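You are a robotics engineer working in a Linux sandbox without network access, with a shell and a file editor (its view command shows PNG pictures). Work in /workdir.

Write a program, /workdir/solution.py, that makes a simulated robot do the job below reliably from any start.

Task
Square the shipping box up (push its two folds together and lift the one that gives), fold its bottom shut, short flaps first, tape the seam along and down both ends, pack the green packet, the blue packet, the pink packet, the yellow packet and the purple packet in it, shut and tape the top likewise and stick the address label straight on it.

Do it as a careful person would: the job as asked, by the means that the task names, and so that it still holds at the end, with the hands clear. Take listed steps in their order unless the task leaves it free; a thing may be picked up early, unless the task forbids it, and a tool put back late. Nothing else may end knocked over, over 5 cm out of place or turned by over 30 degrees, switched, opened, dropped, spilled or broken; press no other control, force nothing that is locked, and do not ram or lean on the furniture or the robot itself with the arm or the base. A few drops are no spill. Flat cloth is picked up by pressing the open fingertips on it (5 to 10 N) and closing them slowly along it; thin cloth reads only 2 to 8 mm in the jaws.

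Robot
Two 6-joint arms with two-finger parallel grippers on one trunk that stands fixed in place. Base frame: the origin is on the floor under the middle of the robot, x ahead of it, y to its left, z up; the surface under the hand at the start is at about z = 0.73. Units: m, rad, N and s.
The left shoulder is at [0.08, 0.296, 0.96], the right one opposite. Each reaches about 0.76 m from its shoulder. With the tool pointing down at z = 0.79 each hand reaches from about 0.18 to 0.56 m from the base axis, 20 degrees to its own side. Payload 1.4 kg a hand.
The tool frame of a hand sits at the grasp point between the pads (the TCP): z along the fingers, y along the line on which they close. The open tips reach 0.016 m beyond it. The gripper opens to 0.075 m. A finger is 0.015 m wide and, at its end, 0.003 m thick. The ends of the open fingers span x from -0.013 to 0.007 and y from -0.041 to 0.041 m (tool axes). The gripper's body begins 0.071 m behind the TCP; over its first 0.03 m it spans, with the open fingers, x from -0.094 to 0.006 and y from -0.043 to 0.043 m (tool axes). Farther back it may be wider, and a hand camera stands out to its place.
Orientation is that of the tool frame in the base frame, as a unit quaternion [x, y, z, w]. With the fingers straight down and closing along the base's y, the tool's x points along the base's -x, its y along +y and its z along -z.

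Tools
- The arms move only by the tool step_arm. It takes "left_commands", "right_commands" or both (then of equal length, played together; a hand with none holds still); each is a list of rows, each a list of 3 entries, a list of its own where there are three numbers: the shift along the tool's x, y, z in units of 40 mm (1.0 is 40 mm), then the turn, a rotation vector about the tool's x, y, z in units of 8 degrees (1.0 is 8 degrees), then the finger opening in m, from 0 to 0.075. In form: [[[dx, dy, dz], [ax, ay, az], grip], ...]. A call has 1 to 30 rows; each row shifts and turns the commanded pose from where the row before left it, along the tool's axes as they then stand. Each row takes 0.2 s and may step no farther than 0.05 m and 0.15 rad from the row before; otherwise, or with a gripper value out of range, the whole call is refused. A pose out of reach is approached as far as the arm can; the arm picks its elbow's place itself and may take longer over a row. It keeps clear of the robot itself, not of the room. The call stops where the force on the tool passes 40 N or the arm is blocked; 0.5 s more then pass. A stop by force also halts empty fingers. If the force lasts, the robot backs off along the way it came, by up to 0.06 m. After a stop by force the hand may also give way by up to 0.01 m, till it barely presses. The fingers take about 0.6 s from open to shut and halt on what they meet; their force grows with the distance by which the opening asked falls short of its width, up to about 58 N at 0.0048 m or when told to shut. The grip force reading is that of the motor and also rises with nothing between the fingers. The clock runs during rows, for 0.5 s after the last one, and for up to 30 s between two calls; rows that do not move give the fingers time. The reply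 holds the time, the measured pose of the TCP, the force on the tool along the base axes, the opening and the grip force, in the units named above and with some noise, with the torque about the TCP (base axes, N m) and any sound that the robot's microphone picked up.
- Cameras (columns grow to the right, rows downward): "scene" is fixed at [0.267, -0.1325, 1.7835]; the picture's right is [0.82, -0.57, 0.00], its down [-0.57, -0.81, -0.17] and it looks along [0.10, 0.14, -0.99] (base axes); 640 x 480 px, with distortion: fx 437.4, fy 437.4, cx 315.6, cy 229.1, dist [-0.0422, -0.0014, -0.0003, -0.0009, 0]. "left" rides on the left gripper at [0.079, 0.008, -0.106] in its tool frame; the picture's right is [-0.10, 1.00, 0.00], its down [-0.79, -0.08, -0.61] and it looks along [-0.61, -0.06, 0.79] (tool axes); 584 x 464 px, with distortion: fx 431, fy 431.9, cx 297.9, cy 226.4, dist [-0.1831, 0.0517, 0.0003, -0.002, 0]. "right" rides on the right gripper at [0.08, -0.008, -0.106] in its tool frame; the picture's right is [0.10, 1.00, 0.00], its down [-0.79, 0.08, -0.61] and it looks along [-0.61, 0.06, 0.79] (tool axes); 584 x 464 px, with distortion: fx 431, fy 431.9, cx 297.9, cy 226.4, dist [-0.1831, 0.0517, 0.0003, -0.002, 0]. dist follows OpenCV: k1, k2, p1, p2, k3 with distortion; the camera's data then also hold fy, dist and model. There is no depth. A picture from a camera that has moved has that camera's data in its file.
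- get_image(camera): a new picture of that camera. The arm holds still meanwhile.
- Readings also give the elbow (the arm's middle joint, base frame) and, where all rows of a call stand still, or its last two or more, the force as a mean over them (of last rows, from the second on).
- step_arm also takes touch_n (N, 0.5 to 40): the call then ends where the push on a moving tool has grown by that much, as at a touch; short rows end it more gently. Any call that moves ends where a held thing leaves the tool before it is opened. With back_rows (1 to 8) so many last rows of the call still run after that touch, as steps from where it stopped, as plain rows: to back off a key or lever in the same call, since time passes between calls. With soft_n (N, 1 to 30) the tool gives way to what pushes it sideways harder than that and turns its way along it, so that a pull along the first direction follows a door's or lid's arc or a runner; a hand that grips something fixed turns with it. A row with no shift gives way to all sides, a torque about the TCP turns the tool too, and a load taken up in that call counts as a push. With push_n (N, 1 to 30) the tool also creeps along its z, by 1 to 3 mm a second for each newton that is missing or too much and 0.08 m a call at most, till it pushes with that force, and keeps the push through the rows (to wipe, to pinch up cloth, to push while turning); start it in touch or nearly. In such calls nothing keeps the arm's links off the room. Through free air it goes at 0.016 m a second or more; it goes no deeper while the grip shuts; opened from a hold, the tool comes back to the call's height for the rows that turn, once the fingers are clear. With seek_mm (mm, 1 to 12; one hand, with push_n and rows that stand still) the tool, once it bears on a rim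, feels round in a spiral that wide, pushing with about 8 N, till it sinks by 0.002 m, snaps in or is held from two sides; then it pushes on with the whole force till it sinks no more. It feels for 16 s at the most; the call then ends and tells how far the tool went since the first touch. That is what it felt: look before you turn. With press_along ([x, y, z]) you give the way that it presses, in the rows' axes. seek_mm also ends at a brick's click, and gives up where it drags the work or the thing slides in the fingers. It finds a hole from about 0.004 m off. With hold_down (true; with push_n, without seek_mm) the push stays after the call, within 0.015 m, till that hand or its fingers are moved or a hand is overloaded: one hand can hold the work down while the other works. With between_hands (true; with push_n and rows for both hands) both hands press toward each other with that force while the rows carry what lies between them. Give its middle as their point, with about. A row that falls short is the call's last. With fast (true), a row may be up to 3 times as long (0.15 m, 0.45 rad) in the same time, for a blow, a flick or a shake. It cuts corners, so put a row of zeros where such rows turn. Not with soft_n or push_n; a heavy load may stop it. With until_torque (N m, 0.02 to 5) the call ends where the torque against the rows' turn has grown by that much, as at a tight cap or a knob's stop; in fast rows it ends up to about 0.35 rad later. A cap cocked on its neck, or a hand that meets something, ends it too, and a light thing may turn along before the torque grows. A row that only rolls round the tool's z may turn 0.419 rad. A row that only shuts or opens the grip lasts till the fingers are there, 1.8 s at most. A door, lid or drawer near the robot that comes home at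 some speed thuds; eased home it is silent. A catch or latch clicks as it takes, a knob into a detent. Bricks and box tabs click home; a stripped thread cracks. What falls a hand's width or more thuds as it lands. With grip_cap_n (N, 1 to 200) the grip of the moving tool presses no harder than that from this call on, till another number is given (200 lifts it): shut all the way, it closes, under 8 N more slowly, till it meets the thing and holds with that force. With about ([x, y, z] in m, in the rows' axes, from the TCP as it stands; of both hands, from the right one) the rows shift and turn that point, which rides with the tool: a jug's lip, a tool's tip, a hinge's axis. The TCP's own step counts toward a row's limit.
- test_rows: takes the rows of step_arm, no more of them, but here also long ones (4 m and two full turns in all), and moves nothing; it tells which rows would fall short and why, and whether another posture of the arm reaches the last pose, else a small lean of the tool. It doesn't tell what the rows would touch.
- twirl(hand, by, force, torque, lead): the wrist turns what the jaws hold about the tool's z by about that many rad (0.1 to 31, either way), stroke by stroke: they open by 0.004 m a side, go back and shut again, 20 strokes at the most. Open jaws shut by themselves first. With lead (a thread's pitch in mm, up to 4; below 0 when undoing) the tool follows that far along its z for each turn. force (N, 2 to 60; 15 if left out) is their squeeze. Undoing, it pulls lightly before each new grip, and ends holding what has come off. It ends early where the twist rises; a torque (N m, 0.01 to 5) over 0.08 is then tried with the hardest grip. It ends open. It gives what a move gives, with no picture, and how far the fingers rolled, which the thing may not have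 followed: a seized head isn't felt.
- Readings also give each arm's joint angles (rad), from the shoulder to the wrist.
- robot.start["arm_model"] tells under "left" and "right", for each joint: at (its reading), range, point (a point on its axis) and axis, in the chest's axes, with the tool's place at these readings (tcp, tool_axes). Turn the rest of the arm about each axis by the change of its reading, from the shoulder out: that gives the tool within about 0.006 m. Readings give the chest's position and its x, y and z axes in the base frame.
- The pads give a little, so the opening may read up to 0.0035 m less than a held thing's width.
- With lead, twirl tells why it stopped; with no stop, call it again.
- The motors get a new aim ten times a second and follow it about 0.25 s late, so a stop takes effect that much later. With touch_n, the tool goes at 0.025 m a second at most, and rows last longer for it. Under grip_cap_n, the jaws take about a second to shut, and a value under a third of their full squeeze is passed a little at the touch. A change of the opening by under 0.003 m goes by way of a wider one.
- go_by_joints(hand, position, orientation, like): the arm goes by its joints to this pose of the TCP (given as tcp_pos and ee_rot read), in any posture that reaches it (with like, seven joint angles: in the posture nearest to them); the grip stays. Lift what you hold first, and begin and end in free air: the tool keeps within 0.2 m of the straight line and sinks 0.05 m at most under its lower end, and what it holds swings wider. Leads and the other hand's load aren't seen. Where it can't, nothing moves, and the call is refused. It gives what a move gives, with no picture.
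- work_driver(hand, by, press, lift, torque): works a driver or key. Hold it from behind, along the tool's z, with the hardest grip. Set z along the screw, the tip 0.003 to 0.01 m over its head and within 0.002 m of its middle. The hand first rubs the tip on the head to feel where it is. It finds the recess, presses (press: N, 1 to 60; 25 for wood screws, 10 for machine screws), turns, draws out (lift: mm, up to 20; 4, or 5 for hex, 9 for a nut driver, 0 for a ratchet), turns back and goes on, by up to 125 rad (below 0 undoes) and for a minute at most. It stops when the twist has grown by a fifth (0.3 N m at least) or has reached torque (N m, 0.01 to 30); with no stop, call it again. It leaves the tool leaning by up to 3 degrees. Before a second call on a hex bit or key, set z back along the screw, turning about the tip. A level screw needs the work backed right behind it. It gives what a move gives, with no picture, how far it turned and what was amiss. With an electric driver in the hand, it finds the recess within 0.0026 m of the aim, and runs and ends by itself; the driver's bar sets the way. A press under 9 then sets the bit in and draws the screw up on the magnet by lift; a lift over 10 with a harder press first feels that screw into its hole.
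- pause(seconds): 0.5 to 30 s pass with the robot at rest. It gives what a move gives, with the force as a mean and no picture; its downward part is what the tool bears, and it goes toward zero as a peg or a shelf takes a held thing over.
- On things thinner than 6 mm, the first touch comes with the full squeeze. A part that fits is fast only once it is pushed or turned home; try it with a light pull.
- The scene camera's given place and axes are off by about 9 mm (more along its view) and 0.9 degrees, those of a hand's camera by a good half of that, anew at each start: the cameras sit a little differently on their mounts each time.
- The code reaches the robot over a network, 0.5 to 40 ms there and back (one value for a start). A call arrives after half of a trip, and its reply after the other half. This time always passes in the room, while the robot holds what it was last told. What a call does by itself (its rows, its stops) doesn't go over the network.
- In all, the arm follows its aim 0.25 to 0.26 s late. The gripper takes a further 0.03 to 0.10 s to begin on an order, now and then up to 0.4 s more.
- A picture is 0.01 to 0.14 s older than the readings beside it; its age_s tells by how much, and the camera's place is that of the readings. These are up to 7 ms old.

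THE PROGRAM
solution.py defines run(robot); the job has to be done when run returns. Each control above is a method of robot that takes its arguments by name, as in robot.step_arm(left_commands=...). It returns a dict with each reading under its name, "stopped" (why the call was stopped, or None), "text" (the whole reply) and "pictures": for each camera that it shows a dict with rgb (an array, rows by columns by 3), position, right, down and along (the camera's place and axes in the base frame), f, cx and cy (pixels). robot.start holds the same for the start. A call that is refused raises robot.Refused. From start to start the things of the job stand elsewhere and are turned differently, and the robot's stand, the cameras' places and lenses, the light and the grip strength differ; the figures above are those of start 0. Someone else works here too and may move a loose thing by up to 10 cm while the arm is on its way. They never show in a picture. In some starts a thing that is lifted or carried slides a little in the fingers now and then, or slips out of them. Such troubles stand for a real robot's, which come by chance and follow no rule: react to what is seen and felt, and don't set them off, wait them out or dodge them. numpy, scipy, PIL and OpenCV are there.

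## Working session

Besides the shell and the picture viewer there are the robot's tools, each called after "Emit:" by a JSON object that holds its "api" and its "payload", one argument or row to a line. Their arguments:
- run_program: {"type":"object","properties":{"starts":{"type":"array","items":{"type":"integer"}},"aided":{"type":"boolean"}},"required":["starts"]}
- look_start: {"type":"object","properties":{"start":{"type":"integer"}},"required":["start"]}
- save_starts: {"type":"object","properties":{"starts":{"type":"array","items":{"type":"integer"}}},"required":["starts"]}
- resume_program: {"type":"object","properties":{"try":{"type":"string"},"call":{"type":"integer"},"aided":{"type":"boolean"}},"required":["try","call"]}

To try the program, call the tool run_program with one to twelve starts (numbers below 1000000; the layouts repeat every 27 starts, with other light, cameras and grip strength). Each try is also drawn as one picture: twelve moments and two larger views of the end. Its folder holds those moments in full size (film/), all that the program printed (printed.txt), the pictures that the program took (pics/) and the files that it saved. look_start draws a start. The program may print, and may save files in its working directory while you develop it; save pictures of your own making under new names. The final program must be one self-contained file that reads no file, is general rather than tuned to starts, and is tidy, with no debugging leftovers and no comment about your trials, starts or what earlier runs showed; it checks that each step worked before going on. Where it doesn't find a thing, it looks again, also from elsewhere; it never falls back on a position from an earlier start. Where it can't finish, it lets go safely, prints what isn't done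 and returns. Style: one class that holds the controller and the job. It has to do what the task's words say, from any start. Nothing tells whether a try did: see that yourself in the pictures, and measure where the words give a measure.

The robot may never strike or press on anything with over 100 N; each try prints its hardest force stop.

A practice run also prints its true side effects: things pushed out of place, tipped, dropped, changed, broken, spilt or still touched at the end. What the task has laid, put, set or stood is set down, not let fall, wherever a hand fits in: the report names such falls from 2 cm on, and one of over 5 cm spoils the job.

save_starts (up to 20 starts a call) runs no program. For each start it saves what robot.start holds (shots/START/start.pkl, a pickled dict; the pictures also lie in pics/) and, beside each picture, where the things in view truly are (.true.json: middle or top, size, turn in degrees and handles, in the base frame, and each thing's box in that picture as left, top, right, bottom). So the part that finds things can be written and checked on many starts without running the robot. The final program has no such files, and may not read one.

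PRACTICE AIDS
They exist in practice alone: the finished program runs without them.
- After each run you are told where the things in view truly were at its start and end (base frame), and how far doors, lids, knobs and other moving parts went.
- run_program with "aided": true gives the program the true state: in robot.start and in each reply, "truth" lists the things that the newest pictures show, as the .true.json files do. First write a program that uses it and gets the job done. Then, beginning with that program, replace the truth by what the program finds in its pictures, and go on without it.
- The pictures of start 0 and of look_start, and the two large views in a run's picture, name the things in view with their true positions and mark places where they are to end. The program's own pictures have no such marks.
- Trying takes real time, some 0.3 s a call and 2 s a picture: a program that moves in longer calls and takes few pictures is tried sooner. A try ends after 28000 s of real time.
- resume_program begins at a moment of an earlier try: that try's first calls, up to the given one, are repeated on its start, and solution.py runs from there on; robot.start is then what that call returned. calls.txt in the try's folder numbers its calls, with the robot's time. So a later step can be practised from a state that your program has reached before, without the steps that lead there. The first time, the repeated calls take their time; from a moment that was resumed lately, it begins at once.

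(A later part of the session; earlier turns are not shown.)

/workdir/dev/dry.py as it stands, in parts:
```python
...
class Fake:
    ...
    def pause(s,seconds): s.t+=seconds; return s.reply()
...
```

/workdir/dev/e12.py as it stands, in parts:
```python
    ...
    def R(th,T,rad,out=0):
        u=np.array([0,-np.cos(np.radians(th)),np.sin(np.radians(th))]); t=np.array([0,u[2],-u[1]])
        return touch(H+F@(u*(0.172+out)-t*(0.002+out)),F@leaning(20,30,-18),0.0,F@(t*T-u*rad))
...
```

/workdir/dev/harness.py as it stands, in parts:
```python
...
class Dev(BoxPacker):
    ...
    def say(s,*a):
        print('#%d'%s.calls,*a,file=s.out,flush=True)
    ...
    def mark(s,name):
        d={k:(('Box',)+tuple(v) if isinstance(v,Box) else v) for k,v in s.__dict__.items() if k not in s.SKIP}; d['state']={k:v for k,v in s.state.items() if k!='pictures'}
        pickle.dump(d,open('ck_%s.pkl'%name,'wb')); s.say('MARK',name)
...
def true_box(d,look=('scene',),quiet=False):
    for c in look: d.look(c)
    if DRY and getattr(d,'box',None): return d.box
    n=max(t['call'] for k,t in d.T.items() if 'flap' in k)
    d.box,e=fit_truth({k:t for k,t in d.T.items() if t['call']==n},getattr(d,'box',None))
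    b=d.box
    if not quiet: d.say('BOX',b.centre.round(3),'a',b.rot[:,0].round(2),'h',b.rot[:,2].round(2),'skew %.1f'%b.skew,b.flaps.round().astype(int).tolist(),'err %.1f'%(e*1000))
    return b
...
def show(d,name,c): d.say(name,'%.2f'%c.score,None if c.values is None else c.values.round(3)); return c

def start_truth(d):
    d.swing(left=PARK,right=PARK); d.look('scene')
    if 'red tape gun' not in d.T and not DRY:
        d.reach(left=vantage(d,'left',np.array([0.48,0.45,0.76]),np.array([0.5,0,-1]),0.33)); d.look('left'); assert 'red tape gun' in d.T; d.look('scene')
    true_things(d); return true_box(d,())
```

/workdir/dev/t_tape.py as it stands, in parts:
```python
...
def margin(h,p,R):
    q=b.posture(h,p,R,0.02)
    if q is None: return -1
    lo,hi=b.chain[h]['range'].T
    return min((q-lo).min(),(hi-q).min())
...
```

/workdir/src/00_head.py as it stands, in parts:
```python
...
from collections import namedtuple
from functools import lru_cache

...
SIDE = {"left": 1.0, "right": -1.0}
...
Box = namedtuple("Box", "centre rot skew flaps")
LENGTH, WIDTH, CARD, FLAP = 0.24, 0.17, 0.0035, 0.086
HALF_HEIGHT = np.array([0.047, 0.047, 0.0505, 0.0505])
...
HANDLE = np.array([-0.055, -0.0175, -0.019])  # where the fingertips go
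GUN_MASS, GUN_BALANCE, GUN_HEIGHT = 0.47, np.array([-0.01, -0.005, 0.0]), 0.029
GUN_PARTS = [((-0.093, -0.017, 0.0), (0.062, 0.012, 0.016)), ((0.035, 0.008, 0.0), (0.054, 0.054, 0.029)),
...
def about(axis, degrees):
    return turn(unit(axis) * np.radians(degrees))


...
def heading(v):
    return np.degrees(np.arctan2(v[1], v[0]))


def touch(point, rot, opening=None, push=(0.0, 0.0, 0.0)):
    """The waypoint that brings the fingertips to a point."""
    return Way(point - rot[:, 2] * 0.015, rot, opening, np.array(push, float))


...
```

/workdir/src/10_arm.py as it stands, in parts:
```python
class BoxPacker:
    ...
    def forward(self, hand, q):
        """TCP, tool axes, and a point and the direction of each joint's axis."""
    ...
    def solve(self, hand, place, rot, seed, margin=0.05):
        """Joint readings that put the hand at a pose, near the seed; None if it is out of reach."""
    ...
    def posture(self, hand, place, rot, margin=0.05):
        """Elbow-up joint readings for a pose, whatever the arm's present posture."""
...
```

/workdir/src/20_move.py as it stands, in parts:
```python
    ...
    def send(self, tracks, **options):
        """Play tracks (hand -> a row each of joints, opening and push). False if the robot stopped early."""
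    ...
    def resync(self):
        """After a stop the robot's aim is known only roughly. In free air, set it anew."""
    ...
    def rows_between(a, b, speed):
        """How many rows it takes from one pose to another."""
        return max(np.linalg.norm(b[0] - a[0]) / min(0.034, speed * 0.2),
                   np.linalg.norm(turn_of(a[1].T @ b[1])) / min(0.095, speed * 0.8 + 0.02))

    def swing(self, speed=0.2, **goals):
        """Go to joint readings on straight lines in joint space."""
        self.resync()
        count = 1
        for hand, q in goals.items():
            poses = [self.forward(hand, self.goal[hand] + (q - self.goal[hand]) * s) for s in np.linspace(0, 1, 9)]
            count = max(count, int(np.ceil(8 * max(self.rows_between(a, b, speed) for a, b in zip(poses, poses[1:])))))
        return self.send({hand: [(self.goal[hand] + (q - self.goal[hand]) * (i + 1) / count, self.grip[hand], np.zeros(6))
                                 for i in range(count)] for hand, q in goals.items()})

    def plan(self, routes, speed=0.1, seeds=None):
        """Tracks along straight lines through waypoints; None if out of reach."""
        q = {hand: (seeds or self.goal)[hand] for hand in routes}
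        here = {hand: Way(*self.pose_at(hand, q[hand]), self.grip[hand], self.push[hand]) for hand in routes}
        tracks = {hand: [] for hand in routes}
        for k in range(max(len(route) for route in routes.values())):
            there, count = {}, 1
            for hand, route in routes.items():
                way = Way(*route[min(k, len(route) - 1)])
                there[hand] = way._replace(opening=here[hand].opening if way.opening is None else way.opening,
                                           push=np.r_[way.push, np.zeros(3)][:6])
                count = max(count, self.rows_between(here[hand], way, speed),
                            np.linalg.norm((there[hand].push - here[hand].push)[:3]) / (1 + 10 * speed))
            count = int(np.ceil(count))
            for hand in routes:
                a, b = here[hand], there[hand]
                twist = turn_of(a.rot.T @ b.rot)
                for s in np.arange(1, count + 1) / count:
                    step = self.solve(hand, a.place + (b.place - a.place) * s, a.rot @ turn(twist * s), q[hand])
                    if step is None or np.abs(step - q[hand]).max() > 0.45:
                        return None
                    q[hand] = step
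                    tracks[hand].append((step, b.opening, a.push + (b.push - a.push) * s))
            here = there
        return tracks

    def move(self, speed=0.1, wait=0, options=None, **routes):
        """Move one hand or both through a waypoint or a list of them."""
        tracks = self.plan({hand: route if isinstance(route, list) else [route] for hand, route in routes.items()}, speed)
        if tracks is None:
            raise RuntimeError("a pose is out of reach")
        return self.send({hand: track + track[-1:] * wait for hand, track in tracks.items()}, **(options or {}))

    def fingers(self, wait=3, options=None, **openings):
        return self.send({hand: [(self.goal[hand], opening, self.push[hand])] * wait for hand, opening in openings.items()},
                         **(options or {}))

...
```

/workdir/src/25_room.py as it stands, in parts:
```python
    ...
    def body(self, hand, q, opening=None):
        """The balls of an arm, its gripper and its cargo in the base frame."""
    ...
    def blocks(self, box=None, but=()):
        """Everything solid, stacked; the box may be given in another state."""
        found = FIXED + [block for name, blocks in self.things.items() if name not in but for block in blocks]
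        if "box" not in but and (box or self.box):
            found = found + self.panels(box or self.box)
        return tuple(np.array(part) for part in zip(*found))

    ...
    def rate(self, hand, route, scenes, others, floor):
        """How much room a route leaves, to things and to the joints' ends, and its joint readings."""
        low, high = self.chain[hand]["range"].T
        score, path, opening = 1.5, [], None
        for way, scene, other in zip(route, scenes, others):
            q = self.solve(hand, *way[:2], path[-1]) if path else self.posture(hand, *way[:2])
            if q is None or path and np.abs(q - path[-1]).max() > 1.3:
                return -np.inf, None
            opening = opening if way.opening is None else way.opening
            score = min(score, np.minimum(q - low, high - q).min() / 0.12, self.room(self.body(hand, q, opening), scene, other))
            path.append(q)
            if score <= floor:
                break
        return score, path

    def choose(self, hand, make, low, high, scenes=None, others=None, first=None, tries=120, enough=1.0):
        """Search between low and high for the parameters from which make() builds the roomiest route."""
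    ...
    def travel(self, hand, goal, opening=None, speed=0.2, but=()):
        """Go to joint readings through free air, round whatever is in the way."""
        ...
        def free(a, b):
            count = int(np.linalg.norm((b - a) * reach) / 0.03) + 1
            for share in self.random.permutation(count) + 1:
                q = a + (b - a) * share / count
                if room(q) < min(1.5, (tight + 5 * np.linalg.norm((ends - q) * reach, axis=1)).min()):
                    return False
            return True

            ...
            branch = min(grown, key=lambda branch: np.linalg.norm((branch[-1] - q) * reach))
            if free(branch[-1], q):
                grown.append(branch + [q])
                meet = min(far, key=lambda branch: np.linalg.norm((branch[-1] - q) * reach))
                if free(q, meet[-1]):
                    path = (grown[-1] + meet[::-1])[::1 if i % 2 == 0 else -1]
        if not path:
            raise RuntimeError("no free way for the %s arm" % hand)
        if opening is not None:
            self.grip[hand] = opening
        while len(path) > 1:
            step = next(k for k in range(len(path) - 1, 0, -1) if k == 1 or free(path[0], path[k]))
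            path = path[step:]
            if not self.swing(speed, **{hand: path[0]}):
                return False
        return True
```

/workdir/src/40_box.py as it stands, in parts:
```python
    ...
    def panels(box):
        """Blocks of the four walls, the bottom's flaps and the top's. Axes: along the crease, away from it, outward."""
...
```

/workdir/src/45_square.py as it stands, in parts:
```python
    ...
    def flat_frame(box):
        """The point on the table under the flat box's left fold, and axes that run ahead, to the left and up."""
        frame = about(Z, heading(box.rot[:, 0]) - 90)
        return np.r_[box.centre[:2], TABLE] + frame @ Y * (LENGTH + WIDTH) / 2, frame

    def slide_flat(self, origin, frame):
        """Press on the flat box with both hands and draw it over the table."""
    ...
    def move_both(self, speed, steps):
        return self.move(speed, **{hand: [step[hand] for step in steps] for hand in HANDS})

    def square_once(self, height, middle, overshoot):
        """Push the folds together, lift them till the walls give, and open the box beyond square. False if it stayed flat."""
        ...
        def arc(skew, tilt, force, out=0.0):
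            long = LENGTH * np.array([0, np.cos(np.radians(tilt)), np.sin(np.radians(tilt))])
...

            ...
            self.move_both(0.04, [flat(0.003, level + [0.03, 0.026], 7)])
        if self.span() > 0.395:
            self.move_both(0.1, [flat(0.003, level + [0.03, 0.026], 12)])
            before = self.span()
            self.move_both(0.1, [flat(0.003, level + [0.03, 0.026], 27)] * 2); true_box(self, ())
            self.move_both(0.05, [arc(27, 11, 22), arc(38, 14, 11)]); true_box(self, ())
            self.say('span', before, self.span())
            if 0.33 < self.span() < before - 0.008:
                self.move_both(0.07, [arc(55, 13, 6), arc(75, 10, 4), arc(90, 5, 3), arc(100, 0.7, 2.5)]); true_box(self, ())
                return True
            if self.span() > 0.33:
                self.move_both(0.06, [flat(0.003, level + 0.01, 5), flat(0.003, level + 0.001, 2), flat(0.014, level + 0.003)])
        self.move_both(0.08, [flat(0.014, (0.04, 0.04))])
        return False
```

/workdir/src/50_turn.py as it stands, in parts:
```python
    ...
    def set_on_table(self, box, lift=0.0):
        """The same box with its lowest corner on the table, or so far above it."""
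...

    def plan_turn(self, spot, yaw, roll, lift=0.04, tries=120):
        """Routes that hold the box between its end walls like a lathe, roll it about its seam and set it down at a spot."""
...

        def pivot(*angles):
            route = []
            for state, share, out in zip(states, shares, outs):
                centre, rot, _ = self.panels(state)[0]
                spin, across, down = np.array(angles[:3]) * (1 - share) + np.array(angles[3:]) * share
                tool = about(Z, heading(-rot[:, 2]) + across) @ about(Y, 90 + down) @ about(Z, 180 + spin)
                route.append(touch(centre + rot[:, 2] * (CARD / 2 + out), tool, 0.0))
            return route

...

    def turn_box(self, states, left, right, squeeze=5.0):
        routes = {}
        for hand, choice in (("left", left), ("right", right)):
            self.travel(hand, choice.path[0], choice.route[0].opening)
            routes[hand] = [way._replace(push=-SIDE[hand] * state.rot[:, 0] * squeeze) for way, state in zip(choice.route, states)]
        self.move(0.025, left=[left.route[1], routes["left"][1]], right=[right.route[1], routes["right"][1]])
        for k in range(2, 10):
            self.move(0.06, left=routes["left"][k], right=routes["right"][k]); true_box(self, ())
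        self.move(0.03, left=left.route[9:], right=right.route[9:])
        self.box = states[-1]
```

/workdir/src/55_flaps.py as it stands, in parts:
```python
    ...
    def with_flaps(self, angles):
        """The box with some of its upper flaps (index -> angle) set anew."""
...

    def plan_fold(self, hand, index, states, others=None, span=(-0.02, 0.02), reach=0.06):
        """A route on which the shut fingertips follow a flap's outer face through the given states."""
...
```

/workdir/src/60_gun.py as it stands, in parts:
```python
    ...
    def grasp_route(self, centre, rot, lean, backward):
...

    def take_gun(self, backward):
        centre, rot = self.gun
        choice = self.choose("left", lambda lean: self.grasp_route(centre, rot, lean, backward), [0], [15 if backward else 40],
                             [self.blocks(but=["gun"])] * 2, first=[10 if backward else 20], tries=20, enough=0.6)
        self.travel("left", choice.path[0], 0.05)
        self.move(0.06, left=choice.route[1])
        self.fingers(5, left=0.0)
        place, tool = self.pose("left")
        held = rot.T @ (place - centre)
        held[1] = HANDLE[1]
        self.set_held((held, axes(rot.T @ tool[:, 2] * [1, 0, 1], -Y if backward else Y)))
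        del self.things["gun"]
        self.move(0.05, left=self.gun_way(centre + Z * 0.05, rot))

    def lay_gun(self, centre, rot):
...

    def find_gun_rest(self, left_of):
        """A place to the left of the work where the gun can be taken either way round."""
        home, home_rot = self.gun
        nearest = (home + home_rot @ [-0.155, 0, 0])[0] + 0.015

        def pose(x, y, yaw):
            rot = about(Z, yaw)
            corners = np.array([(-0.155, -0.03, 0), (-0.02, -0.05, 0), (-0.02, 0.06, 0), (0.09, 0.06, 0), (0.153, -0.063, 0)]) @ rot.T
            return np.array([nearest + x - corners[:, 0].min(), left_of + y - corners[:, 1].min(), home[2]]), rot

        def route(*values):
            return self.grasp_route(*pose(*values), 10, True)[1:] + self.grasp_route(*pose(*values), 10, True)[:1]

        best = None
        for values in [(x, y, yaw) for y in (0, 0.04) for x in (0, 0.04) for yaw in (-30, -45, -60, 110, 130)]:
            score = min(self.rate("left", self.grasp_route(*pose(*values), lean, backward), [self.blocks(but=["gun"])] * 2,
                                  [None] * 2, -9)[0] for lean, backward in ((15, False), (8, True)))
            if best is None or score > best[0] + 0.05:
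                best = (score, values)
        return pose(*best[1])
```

Emit:
{"api": "run_program", "payload": {
  "starts": [9,2],
  "aided": true
}}

```text
start 9: the program ran to its end; ended at 106 s after 44 calls; force stops 0; side effects: parcel left is still touched; picture: runs/033_start9/film.png
truly, at the start (base frame, m): shipping box middle [0.415, 0.185, 0.732], turned -90.0 degrees; green packet middle [0.61, 0.27, 0.746], turned -87.0 degrees; shipping box inside top [0.37, 0.185, 0.818], turned -90.0 degrees; blue packet middle [0.61, 0.15, 0.745], turned -92.0 degrees; pink packet middle [0.654, 0.033, 0.742], turned -7.0 degrees; yellow packet middle [0.651, -0.132, 0.744], turned -78.0 degrees; purple packet middle [0.391, -0.2, 0.742], turned 75.0 degrees; address label middle [0.48, -0.2, 0.805], turned -90.0 degrees; shipping box back bottom flap middle [0.321, 0.015, 0.742], turned to 0.0 degrees (shut 90.0, open 0.0); shipping box back wall middle [0.415, 0.015, 0.742], turned to 178.0 degrees (shut 90.0, open 0.0); shipping box left bottom flap middle [0.325, 0.22, 0.739], turned to 0.0 degrees (shut 90.0, open 0.0); shipping box back top flap middle [0.509, 0.015, 0.742], turned to 0.0 degrees (shut 90.0, open 0.0); label feeder middle [0.506, -0.2, 0.767], turned -90.0 degrees; shipping box front bottom flap middle [0.321, 0.185, 0.732], turned to 0.0 degrees (shut 90.0, open 0.0); shipping box left wall middle [0.415, 0.22, 0.739], turned to 2.0 degrees (shut 90.0, open 0.0); shipping box left top flap middle [0.505, 0.22, 0.739], turned to 0.0 degrees (shut 90.0, open 0.0)
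truly, at the end (base frame, m): shipping box middle [0.422, 0.145, 0.732], turned -89.0 degrees; green packet middle [0.61, 0.27, 0.746], turned -87.0 degrees; shipping box inside top [0.377, 0.144, 0.818], turned -89.0 degrees; blue packet middle [0.61, 0.15, 0.745], turned -92.0 degrees; pink packet middle [0.654, 0.033, 0.742], turned -7.0 degrees; yellow packet middle [0.651, -0.132, 0.744], turned -78.0 degrees; purple packet middle [0.391, -0.2, 0.742], turned 75.0 degrees; address label middle [0.48, -0.2, 0.805], turned -90.0 degrees; shipping box left wall middle [0.42, 0.271, 0.818], turned to 93.0 degrees (shut 90.0, open 0.0); shipping box left bottom flap middle [0.33, 0.27, 0.818], turned to 0.0 degrees (shut 90.0, open 0.0); shipping box left top flap middle [0.51, 0.273, 0.818], turned to 0.0 degrees (shut 90.0, open 0.0); shipping box right wall middle [0.424, 0.028, 0.819], turned to 93.0 degrees (shut 90.0, open 0.0); shipping box right bottom flap middle [0.334, 0.026, 0.818], turned to -0.0 degrees (shut 90.0, open 0.0); shipping box front bottom flap middle [0.328, 0.144, 0.732], turned to 0.1 degrees (shut 90.0, open 0.0); shipping box front top flap middle [0.516, 0.146, 0.732], turned to 0.2 degrees (shut 90.0, open 0.0); shipping box right top flap middle [0.513, 0.029, 0.818], turned to 0.1 degrees (shut 90.0, open 0.0)
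truly, parts that move: shipping box back bottom flap turns from 90 (shut) to 0 (open) degrees: 0 at the start, 0 to 0 on the way, 0 at the end; shipping box back wall turns from 90 (shut) to 0 (open) degrees: 178 at the start, 45 to 178 on the way, 87 at the end; shipping box left bottom flap turns from 90 (shut) to 0 (open) degrees: 0 at the start, 0 to 0 on the way, 0 at the end; shipping box back top flap turns from 90 (shut) to 0 (open) degrees: 0 at the start, 0 to 0 on the way, 0 at the end; shipping box front bottom flap turns from 90 (shut) to 0 (open) degrees: 0 at the start, 0 to 0.1 on the way, 0.1 at the end; shipping box left wall turns from 90 (shut) to 0 (open) degrees: 2 at the start, 2 to 135 on the way, 93 at the end; shipping box left top flap turns from 90 (shut) to 0 (open) degrees: 0 at the start, 0 to 0 on the way, 0 at the end; shipping box front top flap turns from 90 (shut) to 0 (open) degrees: 0 at the start, 0 to 0.2 on the way, 0.2 at the end
140 0 135.0 -> 72.8
140 8 135.0 -> 93.0

start 2: the program ran to its end; ended at 16 s after 9 calls; force stops 0; side effects: tape gun is still touched; picture: runs/033_start2/film.png
truly, at the start (base frame, m): shipping box middle [0.492, 0.249, 0.732], turned -95.0 degrees; green packet middle [0.677, 0.343, 0.746], turned -101.0 degrees; shipping box inside top [0.448, 0.253, 0.818], turned -95.0 degrees; blue packet middle [0.683, 0.221, 0.745], turned -145.0 degrees; pink packet middle [0.641, -0.158, 0.742], turned -95.0 degrees; yellow packet middle [0.664, -0.052, 0.744], turned 37.0 degrees; purple packet middle [0.403, -0.128, 0.742], turned 137.0 degrees; address label middle [0.516, -0.13, 0.805], turned -89.0 degrees; shipping box left bottom flap middle [0.406, 0.292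, 0.739], turned to 0.0 degrees (shut 90.0, open 0.0); shipping box front bottom flap middle [0.399, 0.257, 0.732], turned to 0.0 degrees (shut 90.0, open 0.0); shipping box back bottom flap middle [0.384, 0.088, 0.742], turned to 0.0 degrees (shut 90.0, open 0.0); shipping box left wall middle [0.495, 0.284, 0.739], turned to 2.0 degrees (shut 90.0, open 0.0); red rag middle [0.555, -0.588, 0.747]; shipping box right bottom flap middle [0.384, 0.052, 0.735], turned to -0.0 degrees (shut 90.0, open 0.0); shipping box back wall middle [0.477, 0.08, 0.742], turned to 178.0 degrees (shut 90.0, open 0.0); shipping box left top flap middle [0.585, 0.276, 0.739], turned to 0.0 degrees (shut 90.0, open 0.0)
truly, at the end (base frame, m): shipping box middle [0.492, 0.249, 0.732], turned -95.0 degrees; green packet middle [0.677, 0.343, 0.746], turned -101.0 degrees; shipping box inside top [0.448, 0.253, 0.818], turned -95.0 degrees; blue packet middle [0.683, 0.221, 0.745], turned -145.0 degrees; pink packet middle [0.641, -0.158, 0.742], turned -95.0 degrees; yellow packet middle [0.664, -0.052, 0.744], turned 37.0 degrees; purple packet middle [0.403, -0.128, 0.742], turned 137.0 degrees; address label middle [0.516, -0.13, 0.805], turned -89.0 degrees; red tape gun middle [0.619, 0.483, 0.804], turned 6.0 degrees; shipping box left top flap middle [0.585, 0.276, 0.739], turned to 0.0 degrees (shut 90.0, open 0.0); shipping box left wall middle [0.495, 0.284, 0.739], turned to 2.0 degrees (shut 90.0, open 0.0); shipping box front top flap middle [0.586, 0.241, 0.732], turned to 0.0 degrees (shut 90.0, open 0.0); shipping box left bottom flap middle [0.406, 0.292, 0.739], turned to 0.0 degrees (shut 90.0, open 0.0); shipping box front bottom flap middle [0.399, 0.257, 0.732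], turned to 0.0 degrees (shut 90.0, open 0.0); shipping box back top flap middle [0.571, 0.071, 0.742], turned to 0.0 degrees (shut 90.0, open 0.0); shipping box back wall middle [0.477, 0.08, 0.742], turned to 178.0 degrees (shut 90.0, open 0.0)
truly, parts that move: shipping box left bottom flap turns from 90 (shut) to 0 (open) degrees: 0 at the start, 0 to 0 on the way, 0 at the end; shipping box front bottom flap turns from 90 (shut) to 0 (open) degrees: 0 at the start, 0 to 0 on the way, 0 at the end; shipping box back bottom flap turns from 90 (shut) to 0 (open) degrees: 0 at the start, 0 to 0 on the way, 0 at the end; shipping box left wall turns from 90 (shut) to 0 (open) degrees: 2 at the start, 2 to 2 on the way, 2 at the end; shipping box right bottom flap turns from 90 (shut) to 0 (open) degrees: -0 at the start, -0 to -0 on the way, -0 at the end; shipping box back wall turns from 90 (shut) to 0 (open) degrees: 178 at the start, 178 to 178 on the way, 178 at the end; shipping box left top flap turns from 90 (shut) to 0 (open) degrees: 0 at the start, 0 to 0 on the way, 0 at the end; shipping box front top flap turns from 90 (shut) to 0 (open) degrees: 0 at the start, 0 to 0 on the way, 0 at the end
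Traceback (most recent call last):
  File "solution.py", line 988, in run
    try: main(d)
         ~~~~^^^
  File "solution.py", line 1065, in main
    d.take_gun(False); d.lay_gun(*rest)
                       ~~~~~~~~~^^^^^^^
  File "solution.py", line 900, in lay_gun
    self.travel("left", self.posture("left", *over[:2]), speed=0.15)
    ~~~~~~~~~~~^^^^^^^^^^^^^^^^^^^^^^^^^^^^^^^^^^^^^^^^^^^^^^^^^^^^^
  File "solution.py", line 440, in travel
    ends = np.array([self.goal[hand], goal])
ValueError: setting an array element with a sequence. The requested array has an inhomogeneous shape after 1 dimensions. The detected shape was (2,) + inhomogeneous part.
```

```bash
cd /workdir; for r in $(ls -d runs/033*); do echo $r; cut -c1-190 $r/log.txt | sed -n '/level/,$p' | head -32; done
```

```text
runs/033_start2
runs/033_start9
#26 level [0.002  0.0085] [np.float64(0.00362865101052956), np.float64(0.01099816807877163)] 0.4095005755720057
#27 55.8 |l [0.405 0.385 0.776] e[ 0.1 -5.3  0.7] 1.0d F[-0.3 -5.7  1.1] g0.0/41 |r [ 0.404 -0.037  0.777] e[ 0.   1.9 -0. ] 0.2d F[-0.3  6.   1.2] g0.3/45  
#28 57.0 |l [0.407 0.384 0.779] e[ 1.5 -6.   3.4] 1.2d F[  0.1 -10.6   0.5] g0.0/41 |r [ 0.405 -0.035  0.779] e[0.5 4.4 2.1] 0.4d F[-0.3 10.6  1.5] g0.3/44  
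#29 59.3 |l [0.405 0.378 0.783] e[ -0.6 -12.2   7.6] 2.6d F[  0.4 -23.    0.3] g0.0/41 |r [ 0.404 -0.029  0.784] e[ 0.3 10.4  7.7] 1.8d F[-0.6 24.3  1.9] g0.3/44  
#29 BOX [0.409 0.176 0.767] a [-0.    0.99  0.14] h [ 1.  0. -0.] skew 19.6 [[0, 0, 0, 0], [0, 0, 0, 0]] err 0.7
#30 62.3 |l [0.398 0.366 0.807] e[-7.3  1.   1.2] 1.6d F[  1.6 -12.1  -0.2] g0.0/41 |r [ 0.418 -0.023  0.836] e[13.6 14.8 20. ] 5.1d F[-1.3  8.3 -0.5] g0.3/45  
#30 BOX [0.413 0.174 0.807] a [-0.06  0.97  0.25] h [ 1.    0.06 -0.  ] skew 45.6 [[0, 0, 0, 0], [0, 0, 0, 0]] err 0.7
#30 span 0.405155979550249 0.37576886831238676
#31 65.8 |l [0.407 0.268 0.751] e[ 0.6 -0.9  1.8] 0.5d F[ 0.3 -1.4  2.4] g0.0/41 |r [0.405 0.043 0.916] e[0.9 2.7 0.9] 0.8d F[-0.3  1.3 -2. ] g0.3/45  
#31 BOX [0.41  0.155 0.821] a [0.01 1.   0.03] h [ 1.   -0.01  0.  ] skew 103.9 [[0, 0, 0, 0], [0, 0, 0, 0]] err 0.8
#31 MARK open
#31 BOX [0.41  0.155 0.821] a [0.01 1.   0.03] h [ 1.   -0.01  0.  ] skew 103.9 [[0, 0, 0, 0], [0, 0, 0, 0]] err 0.8
#32 67.0 |l [0.407 0.27  0.748] e[-2.   1.3 -3.3] 0.8d F[ 0.1 -0.8  1.5] g0.0/41 |r [0.406 0.048 0.913] e[ 0.8 -4.6 -4.1] 1.2d F[ 0.   0.8 -5.6] g0.3/45  
#32 BOX [0.41  0.158 0.818] a [0.01 1.   0.01] h [ 1.   -0.01  0.  ] skew 105.0 [[0, 0, 0, 0], [0, 0, 0, 0]] err 0.7
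#33 69.5 |l [0.41  0.456 0.85 ] e[ 0.6  1.4 -2. ] 0.2d F[-0.2  0.3  0.9] g0.0/41  
#33 BOX [0.41  0.158 0.816] a [0.01 1.   0.  ] h [ 1.   -0.01 -0.  ] skew 104.2 [[0, 0, 0, 0], [0, 0, 0, 0]] err 0.6
#34 71.5 |r [0.409 0.134 0.869] e[ 3.2 -6.4  6.9] 0.5d F[ 0.9  1.8 -7.9] g0.3/45  
#34 BOX [0.415 0.203 0.794] a [-0.  1. -0.] h [ 1.  0. -0.] skew 135.0 [[0, 0, 0, 0], [0, 0, 0, 0]] err 0.8
#35 74.0 |r [0.392 0.038 0.89 ] e[-12.7 -14.5 -26.6] 5.9d F[0.2 0.3 0.3] g0.3/45  
#35 BOX [0.414 0.161 0.817] a [0. 1. 0.] h [ 1. -0. -0.] skew 101.3 [[0, 0, 0, 0], [0, 0, 0, 0]] err 0.7
#36 76.3 |l [0.409 0.275 0.752] e[ 0.1  2.2 -1. ] 0.6d F[ 0.1 -1.2 -0.5] g0.0/41  
#37 80.3 |r [ 0.403 -0.078  0.921] e[-1.1 -1.  -1.6] 0.5d F[-0.  -0.2  0.7] g0.3/45  
#37 BOX [0.415 0.115 0.815] a [ 0.  1. -0.] h [ 1. -0.  0.] skew 72.8 [[0, 0, 0, 0], [0, 0, 0, 0]] err 0.7
#38 83.8 |l [0.416 0.272 0.747] e[ 2.3 -0.5 -0.4] 0.5d F[-0.4 -2.   0.1] g0.0/42 |r [0.409 0.054 0.911] e[-1.3 -1.7 -1.8] 0.7d F[ 0.2  0.1 -5.5] g0.3/46  
#38 BOX [0.415 0.162 0.816] a [0. 1. 0.] h [ 1. -0.  0.] skew 106.0 [[0, 0, 0, 0], [0, 0, 0, 0]] err 0.6
#39 86.4 |l [0.414 0.459 0.85 ] e[-0.1  1.4  2.2] 0.3d F[ 0.2 -0.  -0.7] g0.0/41  
#40 88.3 |r [0.414 0.134 0.866] e[ 4.1 -9.5  7.9] 1.0d F[ 1.4  3.4 -9. ] g0.3/44  
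#40 BOX [0.421 0.208 0.793] a [-0.02  1.   -0.  ] h [1.   0.02 0.  ] skew 135.0 [[0, 0, 0, 0], [0, 0, 0, 0]] err 0.6
#41 96.9  
#42 99.4 |r [0.396 0.043 0.887] e[-14.  -12.3 -26. ] 5.7d F[ 0.1 -0.6  1.2] g0.3/45  
#42 BOX [0.421 0.166 0.817] a [-0.01  1.   -0.  ] h [1.   0.01 0.  ] skew 101.9 [[0, 0, 0, 0], [0, 0, 0, 0]] err 0.7
#43 101.7 |l [0.411 0.279 0.748] e[-2.6  3.1 -0.7] 0.6d F[ 0.3 -1.9 -1. ] g0.0/42  
```

```bash
cd /workdir
python3 - <<'E'
import re
s=open('src/20_move.py').read()
i,j=s.index("    def swing(self"),s.index("    def plan(self")
s=s[:i]+'''    def swing(self, speed=0.2, **paths):
        """Go through joint readings, or lists of them, on straight lines in joint space."""
        self.resync()
        tracks = {}
        for hand, path in paths.items():
            here, rows = self.goal[hand], []
            for there in np.reshape(path, (-1, 6)):
                shares = np.linspace(0, 1, 13)
                poses = [self.forward(hand, here + (there - here) * share) for share in shares]
                clock = np.cumsum([0] + [self.rows_between(a, b, speed) + 1e-6 for a, b in zip(poses, poses[1:])])
                rows += [here + (there - here) * np.interp(t, clock, shares) for t in np.linspace(0, clock[-1], int(clock[-1]) + 2)[1:]]
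                rows.append(there)
                here = there
            tracks[hand] = [(q, self.grip[hand], np.zeros(6)) for q in rows[:-1]]
        return self.send(tracks)

'''+s[j:]
s=s.replace("min(0.034, speed * 0.2)","min(0.042, speed * 0.2)").replace("min(0.095, speed * 0.8 + 0.02)","min(0.13, speed * 0.8 + 0.03)")
open('src/20_move.py','w').write(s)
s=open('src/25_room.py').read()
i=s.index("        if opening is not None:\n            self.grip[hand] = opening")
s=s[:i]+'''        def length(path):
            return np.linalg.norm(np.diff(path, axis=0) * reach, axis=1).sum()

        for i in range(60 if len(path) > 2 else 0):
            k = self.random.integers(1, len(path) - 1)
            between = path[k - 1] + (path[k + 1] - path[k - 1]) * self.random.uniform()
            moved = path[k] + (between - path[k]) * self.random.uniform(0.1, 0.7) * (self.random.uniform(size=6) < 0.6)
            if free(path[k - 1], path[k + 1]):
                del path[k]
            elif length([path[k - 1], moved, path[k + 1]]) < length(path[k - 1:k + 2]) and free(path[k - 1], moved) \\
                    and free(moved, path[k + 1]):
                path[k] = moved
            if len(path) == 2:
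                break
        if opening is not None:
            self.grip[hand] = opening
        return self.swing(speed, **{hand: path[1:]})
'''
s=s.replace('''        score, path, opening = 1.5, [], None
        for way, scene, other in zip(route, scenes, others):
            q = self.solve(hand, *way[:2], path[-1]) if path else self.posture(hand, *way[:2])
            if q is None or path and np.abs(q - path[-1]).max() > 1.3:
                return -np.inf, None
''','''        score, path, opening, q = 1.5, [], None, None
        for way, scene, other in zip(route, scenes, others):
            last, q = q, None
            if way is None:
                path.append(None)
                continue
            q = self.posture(hand, *way[:2]) if last is None else self.solve(hand, *way[:2], last)
            if q is None or last is not None and np.abs(q - last).max() > 1.3:
                return -np.inf, None
''').replace('''to things and to the joints' ends, and its joint readings."""''','''to things and to the joints' ends, and its joint readings. None marks free travel."""''')
open('src/25_room.py','w').write(s)

s=open('src/60_gun.py').read()
i=s.index("    def find_gun_rest")
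s=s[:i]+'''    def park_gun(self, left_of):
        """Move the gun to a place to the left of the work where it can be taken either way round."""
        self.gun_home = home, home_rot = self.gun
        nearest = (home + home_rot @ [-0.155, 0, 0])[0] - 0.01
        outline = np.array([(-0.155, -0.03, 0), (-0.02, -0.05, 0), (-0.02, 0.06, 0), (0.09, 0.06, 0), (0.153, -0.063, 0)])

        def pose(x, y, yaw):
            rot = about(Z, yaw)
            corners = outline @ rot.T
            return np.array([nearest + x - corners[:, 0].min(), left_of + y - corners[:, 1].min(), home[2]]), rot

        def route(lean, *rest):
            return (self.grasp_route(home, home_rot, lean, False) + [None] + self.grasp_route(*pose(*rest), lean, False)
                    + [None] + self.grasp_route(*pose(*rest), BACKWARD_LEAN, True))

        choice = self.choose("left", route, [0, -0.05, 0, -100], [45, 0.06, 0.08, -10], [self.blocks(but=["gun"])] * 8,
                             first=[20, 0.02, 0, -30], tries=200)
        self.say("park", choice.score, choice.values)
        self.gun_lean, self.gun_rest = choice.values[0], pose(*choice.values[1:])
        self.take_gun(self.gun_lean, False)
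        self.lay_gun(*self.gun_rest)
'''
i,j=s.index("    def take_gun"),s.index("        self.fingers(5, left=0.0)")
s=s[:i]+'''    def take_gun(self, lean, backward):
        centre, rot = self.gun
        over, down = self.grasp_route(centre, rot, lean, backward)
        self.travel("left", self.posture("left", *over[:2]), 0.05)
        self.move(0.08, left=down)
'''+s[j:]
open('src/60_gun.py','w').write(s)
s=open('src/00_head.py').read()
s=s.replace("GUN_MASS,","BACKWARD_LEAN = 8.0\nGUN_MASS,",1)
open('src/00_head.py','w').write(s)

s=open('src/45_square.py').read()
i,j=s.index("                self.move_both(0.07, [arc(55"),s.index("                return True")
s=s[:i]+"""                self.move_both(0.09, [arc(55, 16, 6), arc(75, 19, 4), arc(95, 23, 3), arc(115, 28, 3), arc(135, 33, 4)]); true_box(self, ())
                self.state = self.robot.pause(seconds=overshoot); true_box(self, ())
                away = arc(88, 0.7, 0, 0.035)
                self.move_both(0.09, [arc(120, 26, 2), arc(108, 17, 1.5), arc(96, 6, 1), arc(90, 0.7, 0.3), away,
                                      {hand: way._replace(place=way.place + Z * 0.02) for hand, way in away.items()}])
"""+s[j:]
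open('src/45_square.py','w').write(s)

s=open('src/50_turn.py').read()
i,j=s.index("        def pivot("),s.index("    def turn_box")
s=s[:i]+'''        def pivot(wall, *angles):
            route = []
            for state, share, out in zip(states, shares, outs):
                centre, rot, _ = self.panels(state)[wall]
                spin, across, down = np.array(angles[:3]) * (1 - share) + np.array(angles[3:]) * share
                tool = about(Z, heading(-rot[:, 2]) + across) @ about(Y, 90 + down) @ about(Z, 180 + spin)
                route.append(touch(centre + rot[:, 2] * (CARD / 2 + out) + Z * (0 if roll else 0.03), tool, 0.0))
            return route

        left = self.choose("left", partial(pivot, 0), [-150, -30, 0] * 2, [150, 70, 70] * 2, scenes, tries=2 * tries)
        if roll:
            right = self.choose("right", roller, [-180, -50, -40, -50], [180, 50, 40, 50], scenes, tries=3 * tries)
        else:
            right = self.choose("right", partial(pivot, 1), [-150, -60, 0] * 2, [150, 60, 70] * 2, scenes, tries=2 * tries)
        return states, left, right

    def turn_box(self, states, left, right, squeeze=4.5):
        routes = {}
        for hand, choice in (("left", left), ("right", right)):
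            self.travel(hand, choice.path[0], choice.route[0].opening)
            routes[hand] = [way._replace(push=-SIDE[hand] * state.rot[:, 0] * squeeze) for way, state in zip(choice.route, states)]
        self.move(0.04, left=[left.route[1], routes["left"][1]], right=[right.route[1], routes["right"][1]])
        self.move(0.1, left=routes["left"][2:10], right=routes["right"][2:10]); true_box(self, ())
        self.move(0.05, left=left.route[9:], right=right.route[9:])
        self.box = states[-1]
'''
open('src/50_turn.py','w').write(s)
s=open('src/00_head.py').read()
s=s.replace("import lru_cache","import lru_cache, partial")
open('src/00_head.py','w').write(s)
E
cat >> src/55_flaps.py <<'E'

    def flap_for(self, hand, pair):
        """Of two facing flaps, the one on that hand's side."""
        return max(pair, key=lambda index: SIDE[hand] * self.panels(self.box)[index][0][1])

    def fold_pair(self, pair, angles, spans):
        """Plan to fold two facing flaps at once, so that the pushes on the box cancel, and bring the hands there."""
        states = [self.with_flaps(dict.fromkeys(pair, angle)) for angle in angles]
        right = self.plan_fold("right", self.flap_for("right", pair), states, span=spans[1])
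        left = self.plan_fold("left", self.flap_for("left", pair), states, [self.body("right", q, 0.0) for q in right.path], spans[0])
        self.say("fold", left.score, left.values, right.score, right.values)
        self.travel("left", left.path[0], 0.0)
        self.travel("right", right.path[0], 0.0)
        return left.route, right.route

    def seam(self):
        """The middle of the box's upper face, and axes along the seam (away and to the left), across it and up."""
        along = self.box.rot[:, 0] * np.sign(self.box.rot[:, 0] @ [1, 1, 0])
        return self.box.centre + Z * (HALF_HEIGHT[2] + CARD / 2), about(Z, heading(along))

    def bar_way(self, along, slant, across=0.022, height=0.0, force=0.0):
        """The right fingers laid with their sloping backs across the seam."""
        middle, frame = self.seam()
        tool = frame @ about(Z, slant) @ about(Y, 142) @ about(Z, 180)
        return touch(middle + frame @ [along, across, 0.003 + height], tool, 0.0, -Z * force)
E
cat > dev/e11.py <<'E'
def main(d):
    b=start_truth(d)
    o,F=d.flat_frame(b); d.park_gun(o[1]+0.19)
    o0,F0=o+[-0.02,0.09,0],np.eye(3)
    d.slide_flat(o0,F0)
    if DRY: d.box=b._replace(centre=b.centre+o0-o)
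    for h in (0.006,0.0075,0.0045,0.006):
        b=true_box(d)
        if d.square_once(h,0.16,8) or DRY: break
    if DRY: d.box=d.set_on_table(Box(np.array([0.408,0.16,0]),about(Z,-3)@np.column_stack([Y,Z,X]),89,np.zeros((2,4))))
    b=true_box(d); d.mark('squared')
    st,l,r=d.plan_turn((0.40,0.16),88,90); show(d,'l',l); show(d,'r',r)
    d.turn_box(st,l,r); b=true_box(d); d.mark('stood')
    st,l,r=d.plan_turn((0.40,0.12),52,0,0.008); show(d,'l',l); show(d,'r',r)
    d.turn_box(st,l,r); b=true_box(d); d.mark('yawed')
    l,r=d.fold_pair((0,1),[0,0,25,50,75,95,115,132],[(-0.005,0.005)]*2)
    for k in [1,2,3,5,7]:
        d.move(0.07,left=l[k] if k<5 else l[k-1:k+1],right=r[k] if k<5 else r[k-1:k+1]); true_box(d,())
    d.robot.pause(seconds=8); true_box(d,())
    d.move(0.07,left=l[6:2:-1],right=r[6:2:-1]); true_box(d,())
    d.robot.pause(seconds=2); true_box(d); d.mark('short')
    if DRY: d.box=d.with_flaps({0:90,1:90})
    l,r=d.fold_pair((2,3),[0,0,22,45,68,90],[(-0.03,0.03)]*2)
    for k in [1,2,3,4,5]:
        d.move(0.07,left=l[k],right=r[k]); true_box(d,())
    d.robot.pause(seconds=3); true_box(d); d.mark('long')
E
python3 dev/mk.py dev/e11.py cal; for s in 9; do time python3 dev/dry.py $s | tail -13; cut -c1-200 /tmp/dry/log.txt | grep -v '|' | head -30; done
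```

```text
dry: 137 s, 63 calls
#2 BOX [0.415 0.1   0.737] a [-0.  1. -0.] h [1. 0. 0.] skew 2.0 [[0, 0, 0, 0], [0, 0, 0, 0]] err 0.6
#2 park 1.5 [ 20.     0.02   0.   -30.  ]
#23 level [0.002 0.008] [np.float64(0.0020012400072234593), np.float64(0.00798719436461337)] 0.4160408614917321
#27 span 0.41600643393948544 0.3883378100639961
#29 56.8  
#31 MARK squared
#31 l 1.50 [ 0. 20. 35.  0. 20. 35.]
#31 r 0.64 [-180.      18.567    0.015    6.866]
#37 MARK stood
#37 l 1.08 [102.47   35.291  14.236  52.743  59.87    6.674]
#37 r 1.11 [-102.522  -15.486   39.779  -99.848  -13.504   23.099]
#43 MARK yawed
#43 fold 0.7547732422468736 [  0.003   33.1869  32.7264 -45.8267 162.1169  24.3105 -12.2615] 1.1720985311381866 [  -0.0045 -178.3091   31.464     0.4877 -180.       30.9907    7.3572]
#51 113.0  
#53 118.9  
#54 MARK short
#54 fold 1.2610379485947552 [  0.0121  94.2104  60.     -60.     115.8486  19.8464  25.621 ] 1.2522226520086288 [   0.0271 -152.2266   26.7188   44.2864  -75.1736   31.5579   36.5874]
#62 137.0  
#63 MARK long
#63 MARK end
real	0m19.305s
user	0m19.285s
sys	0m0.104s
```

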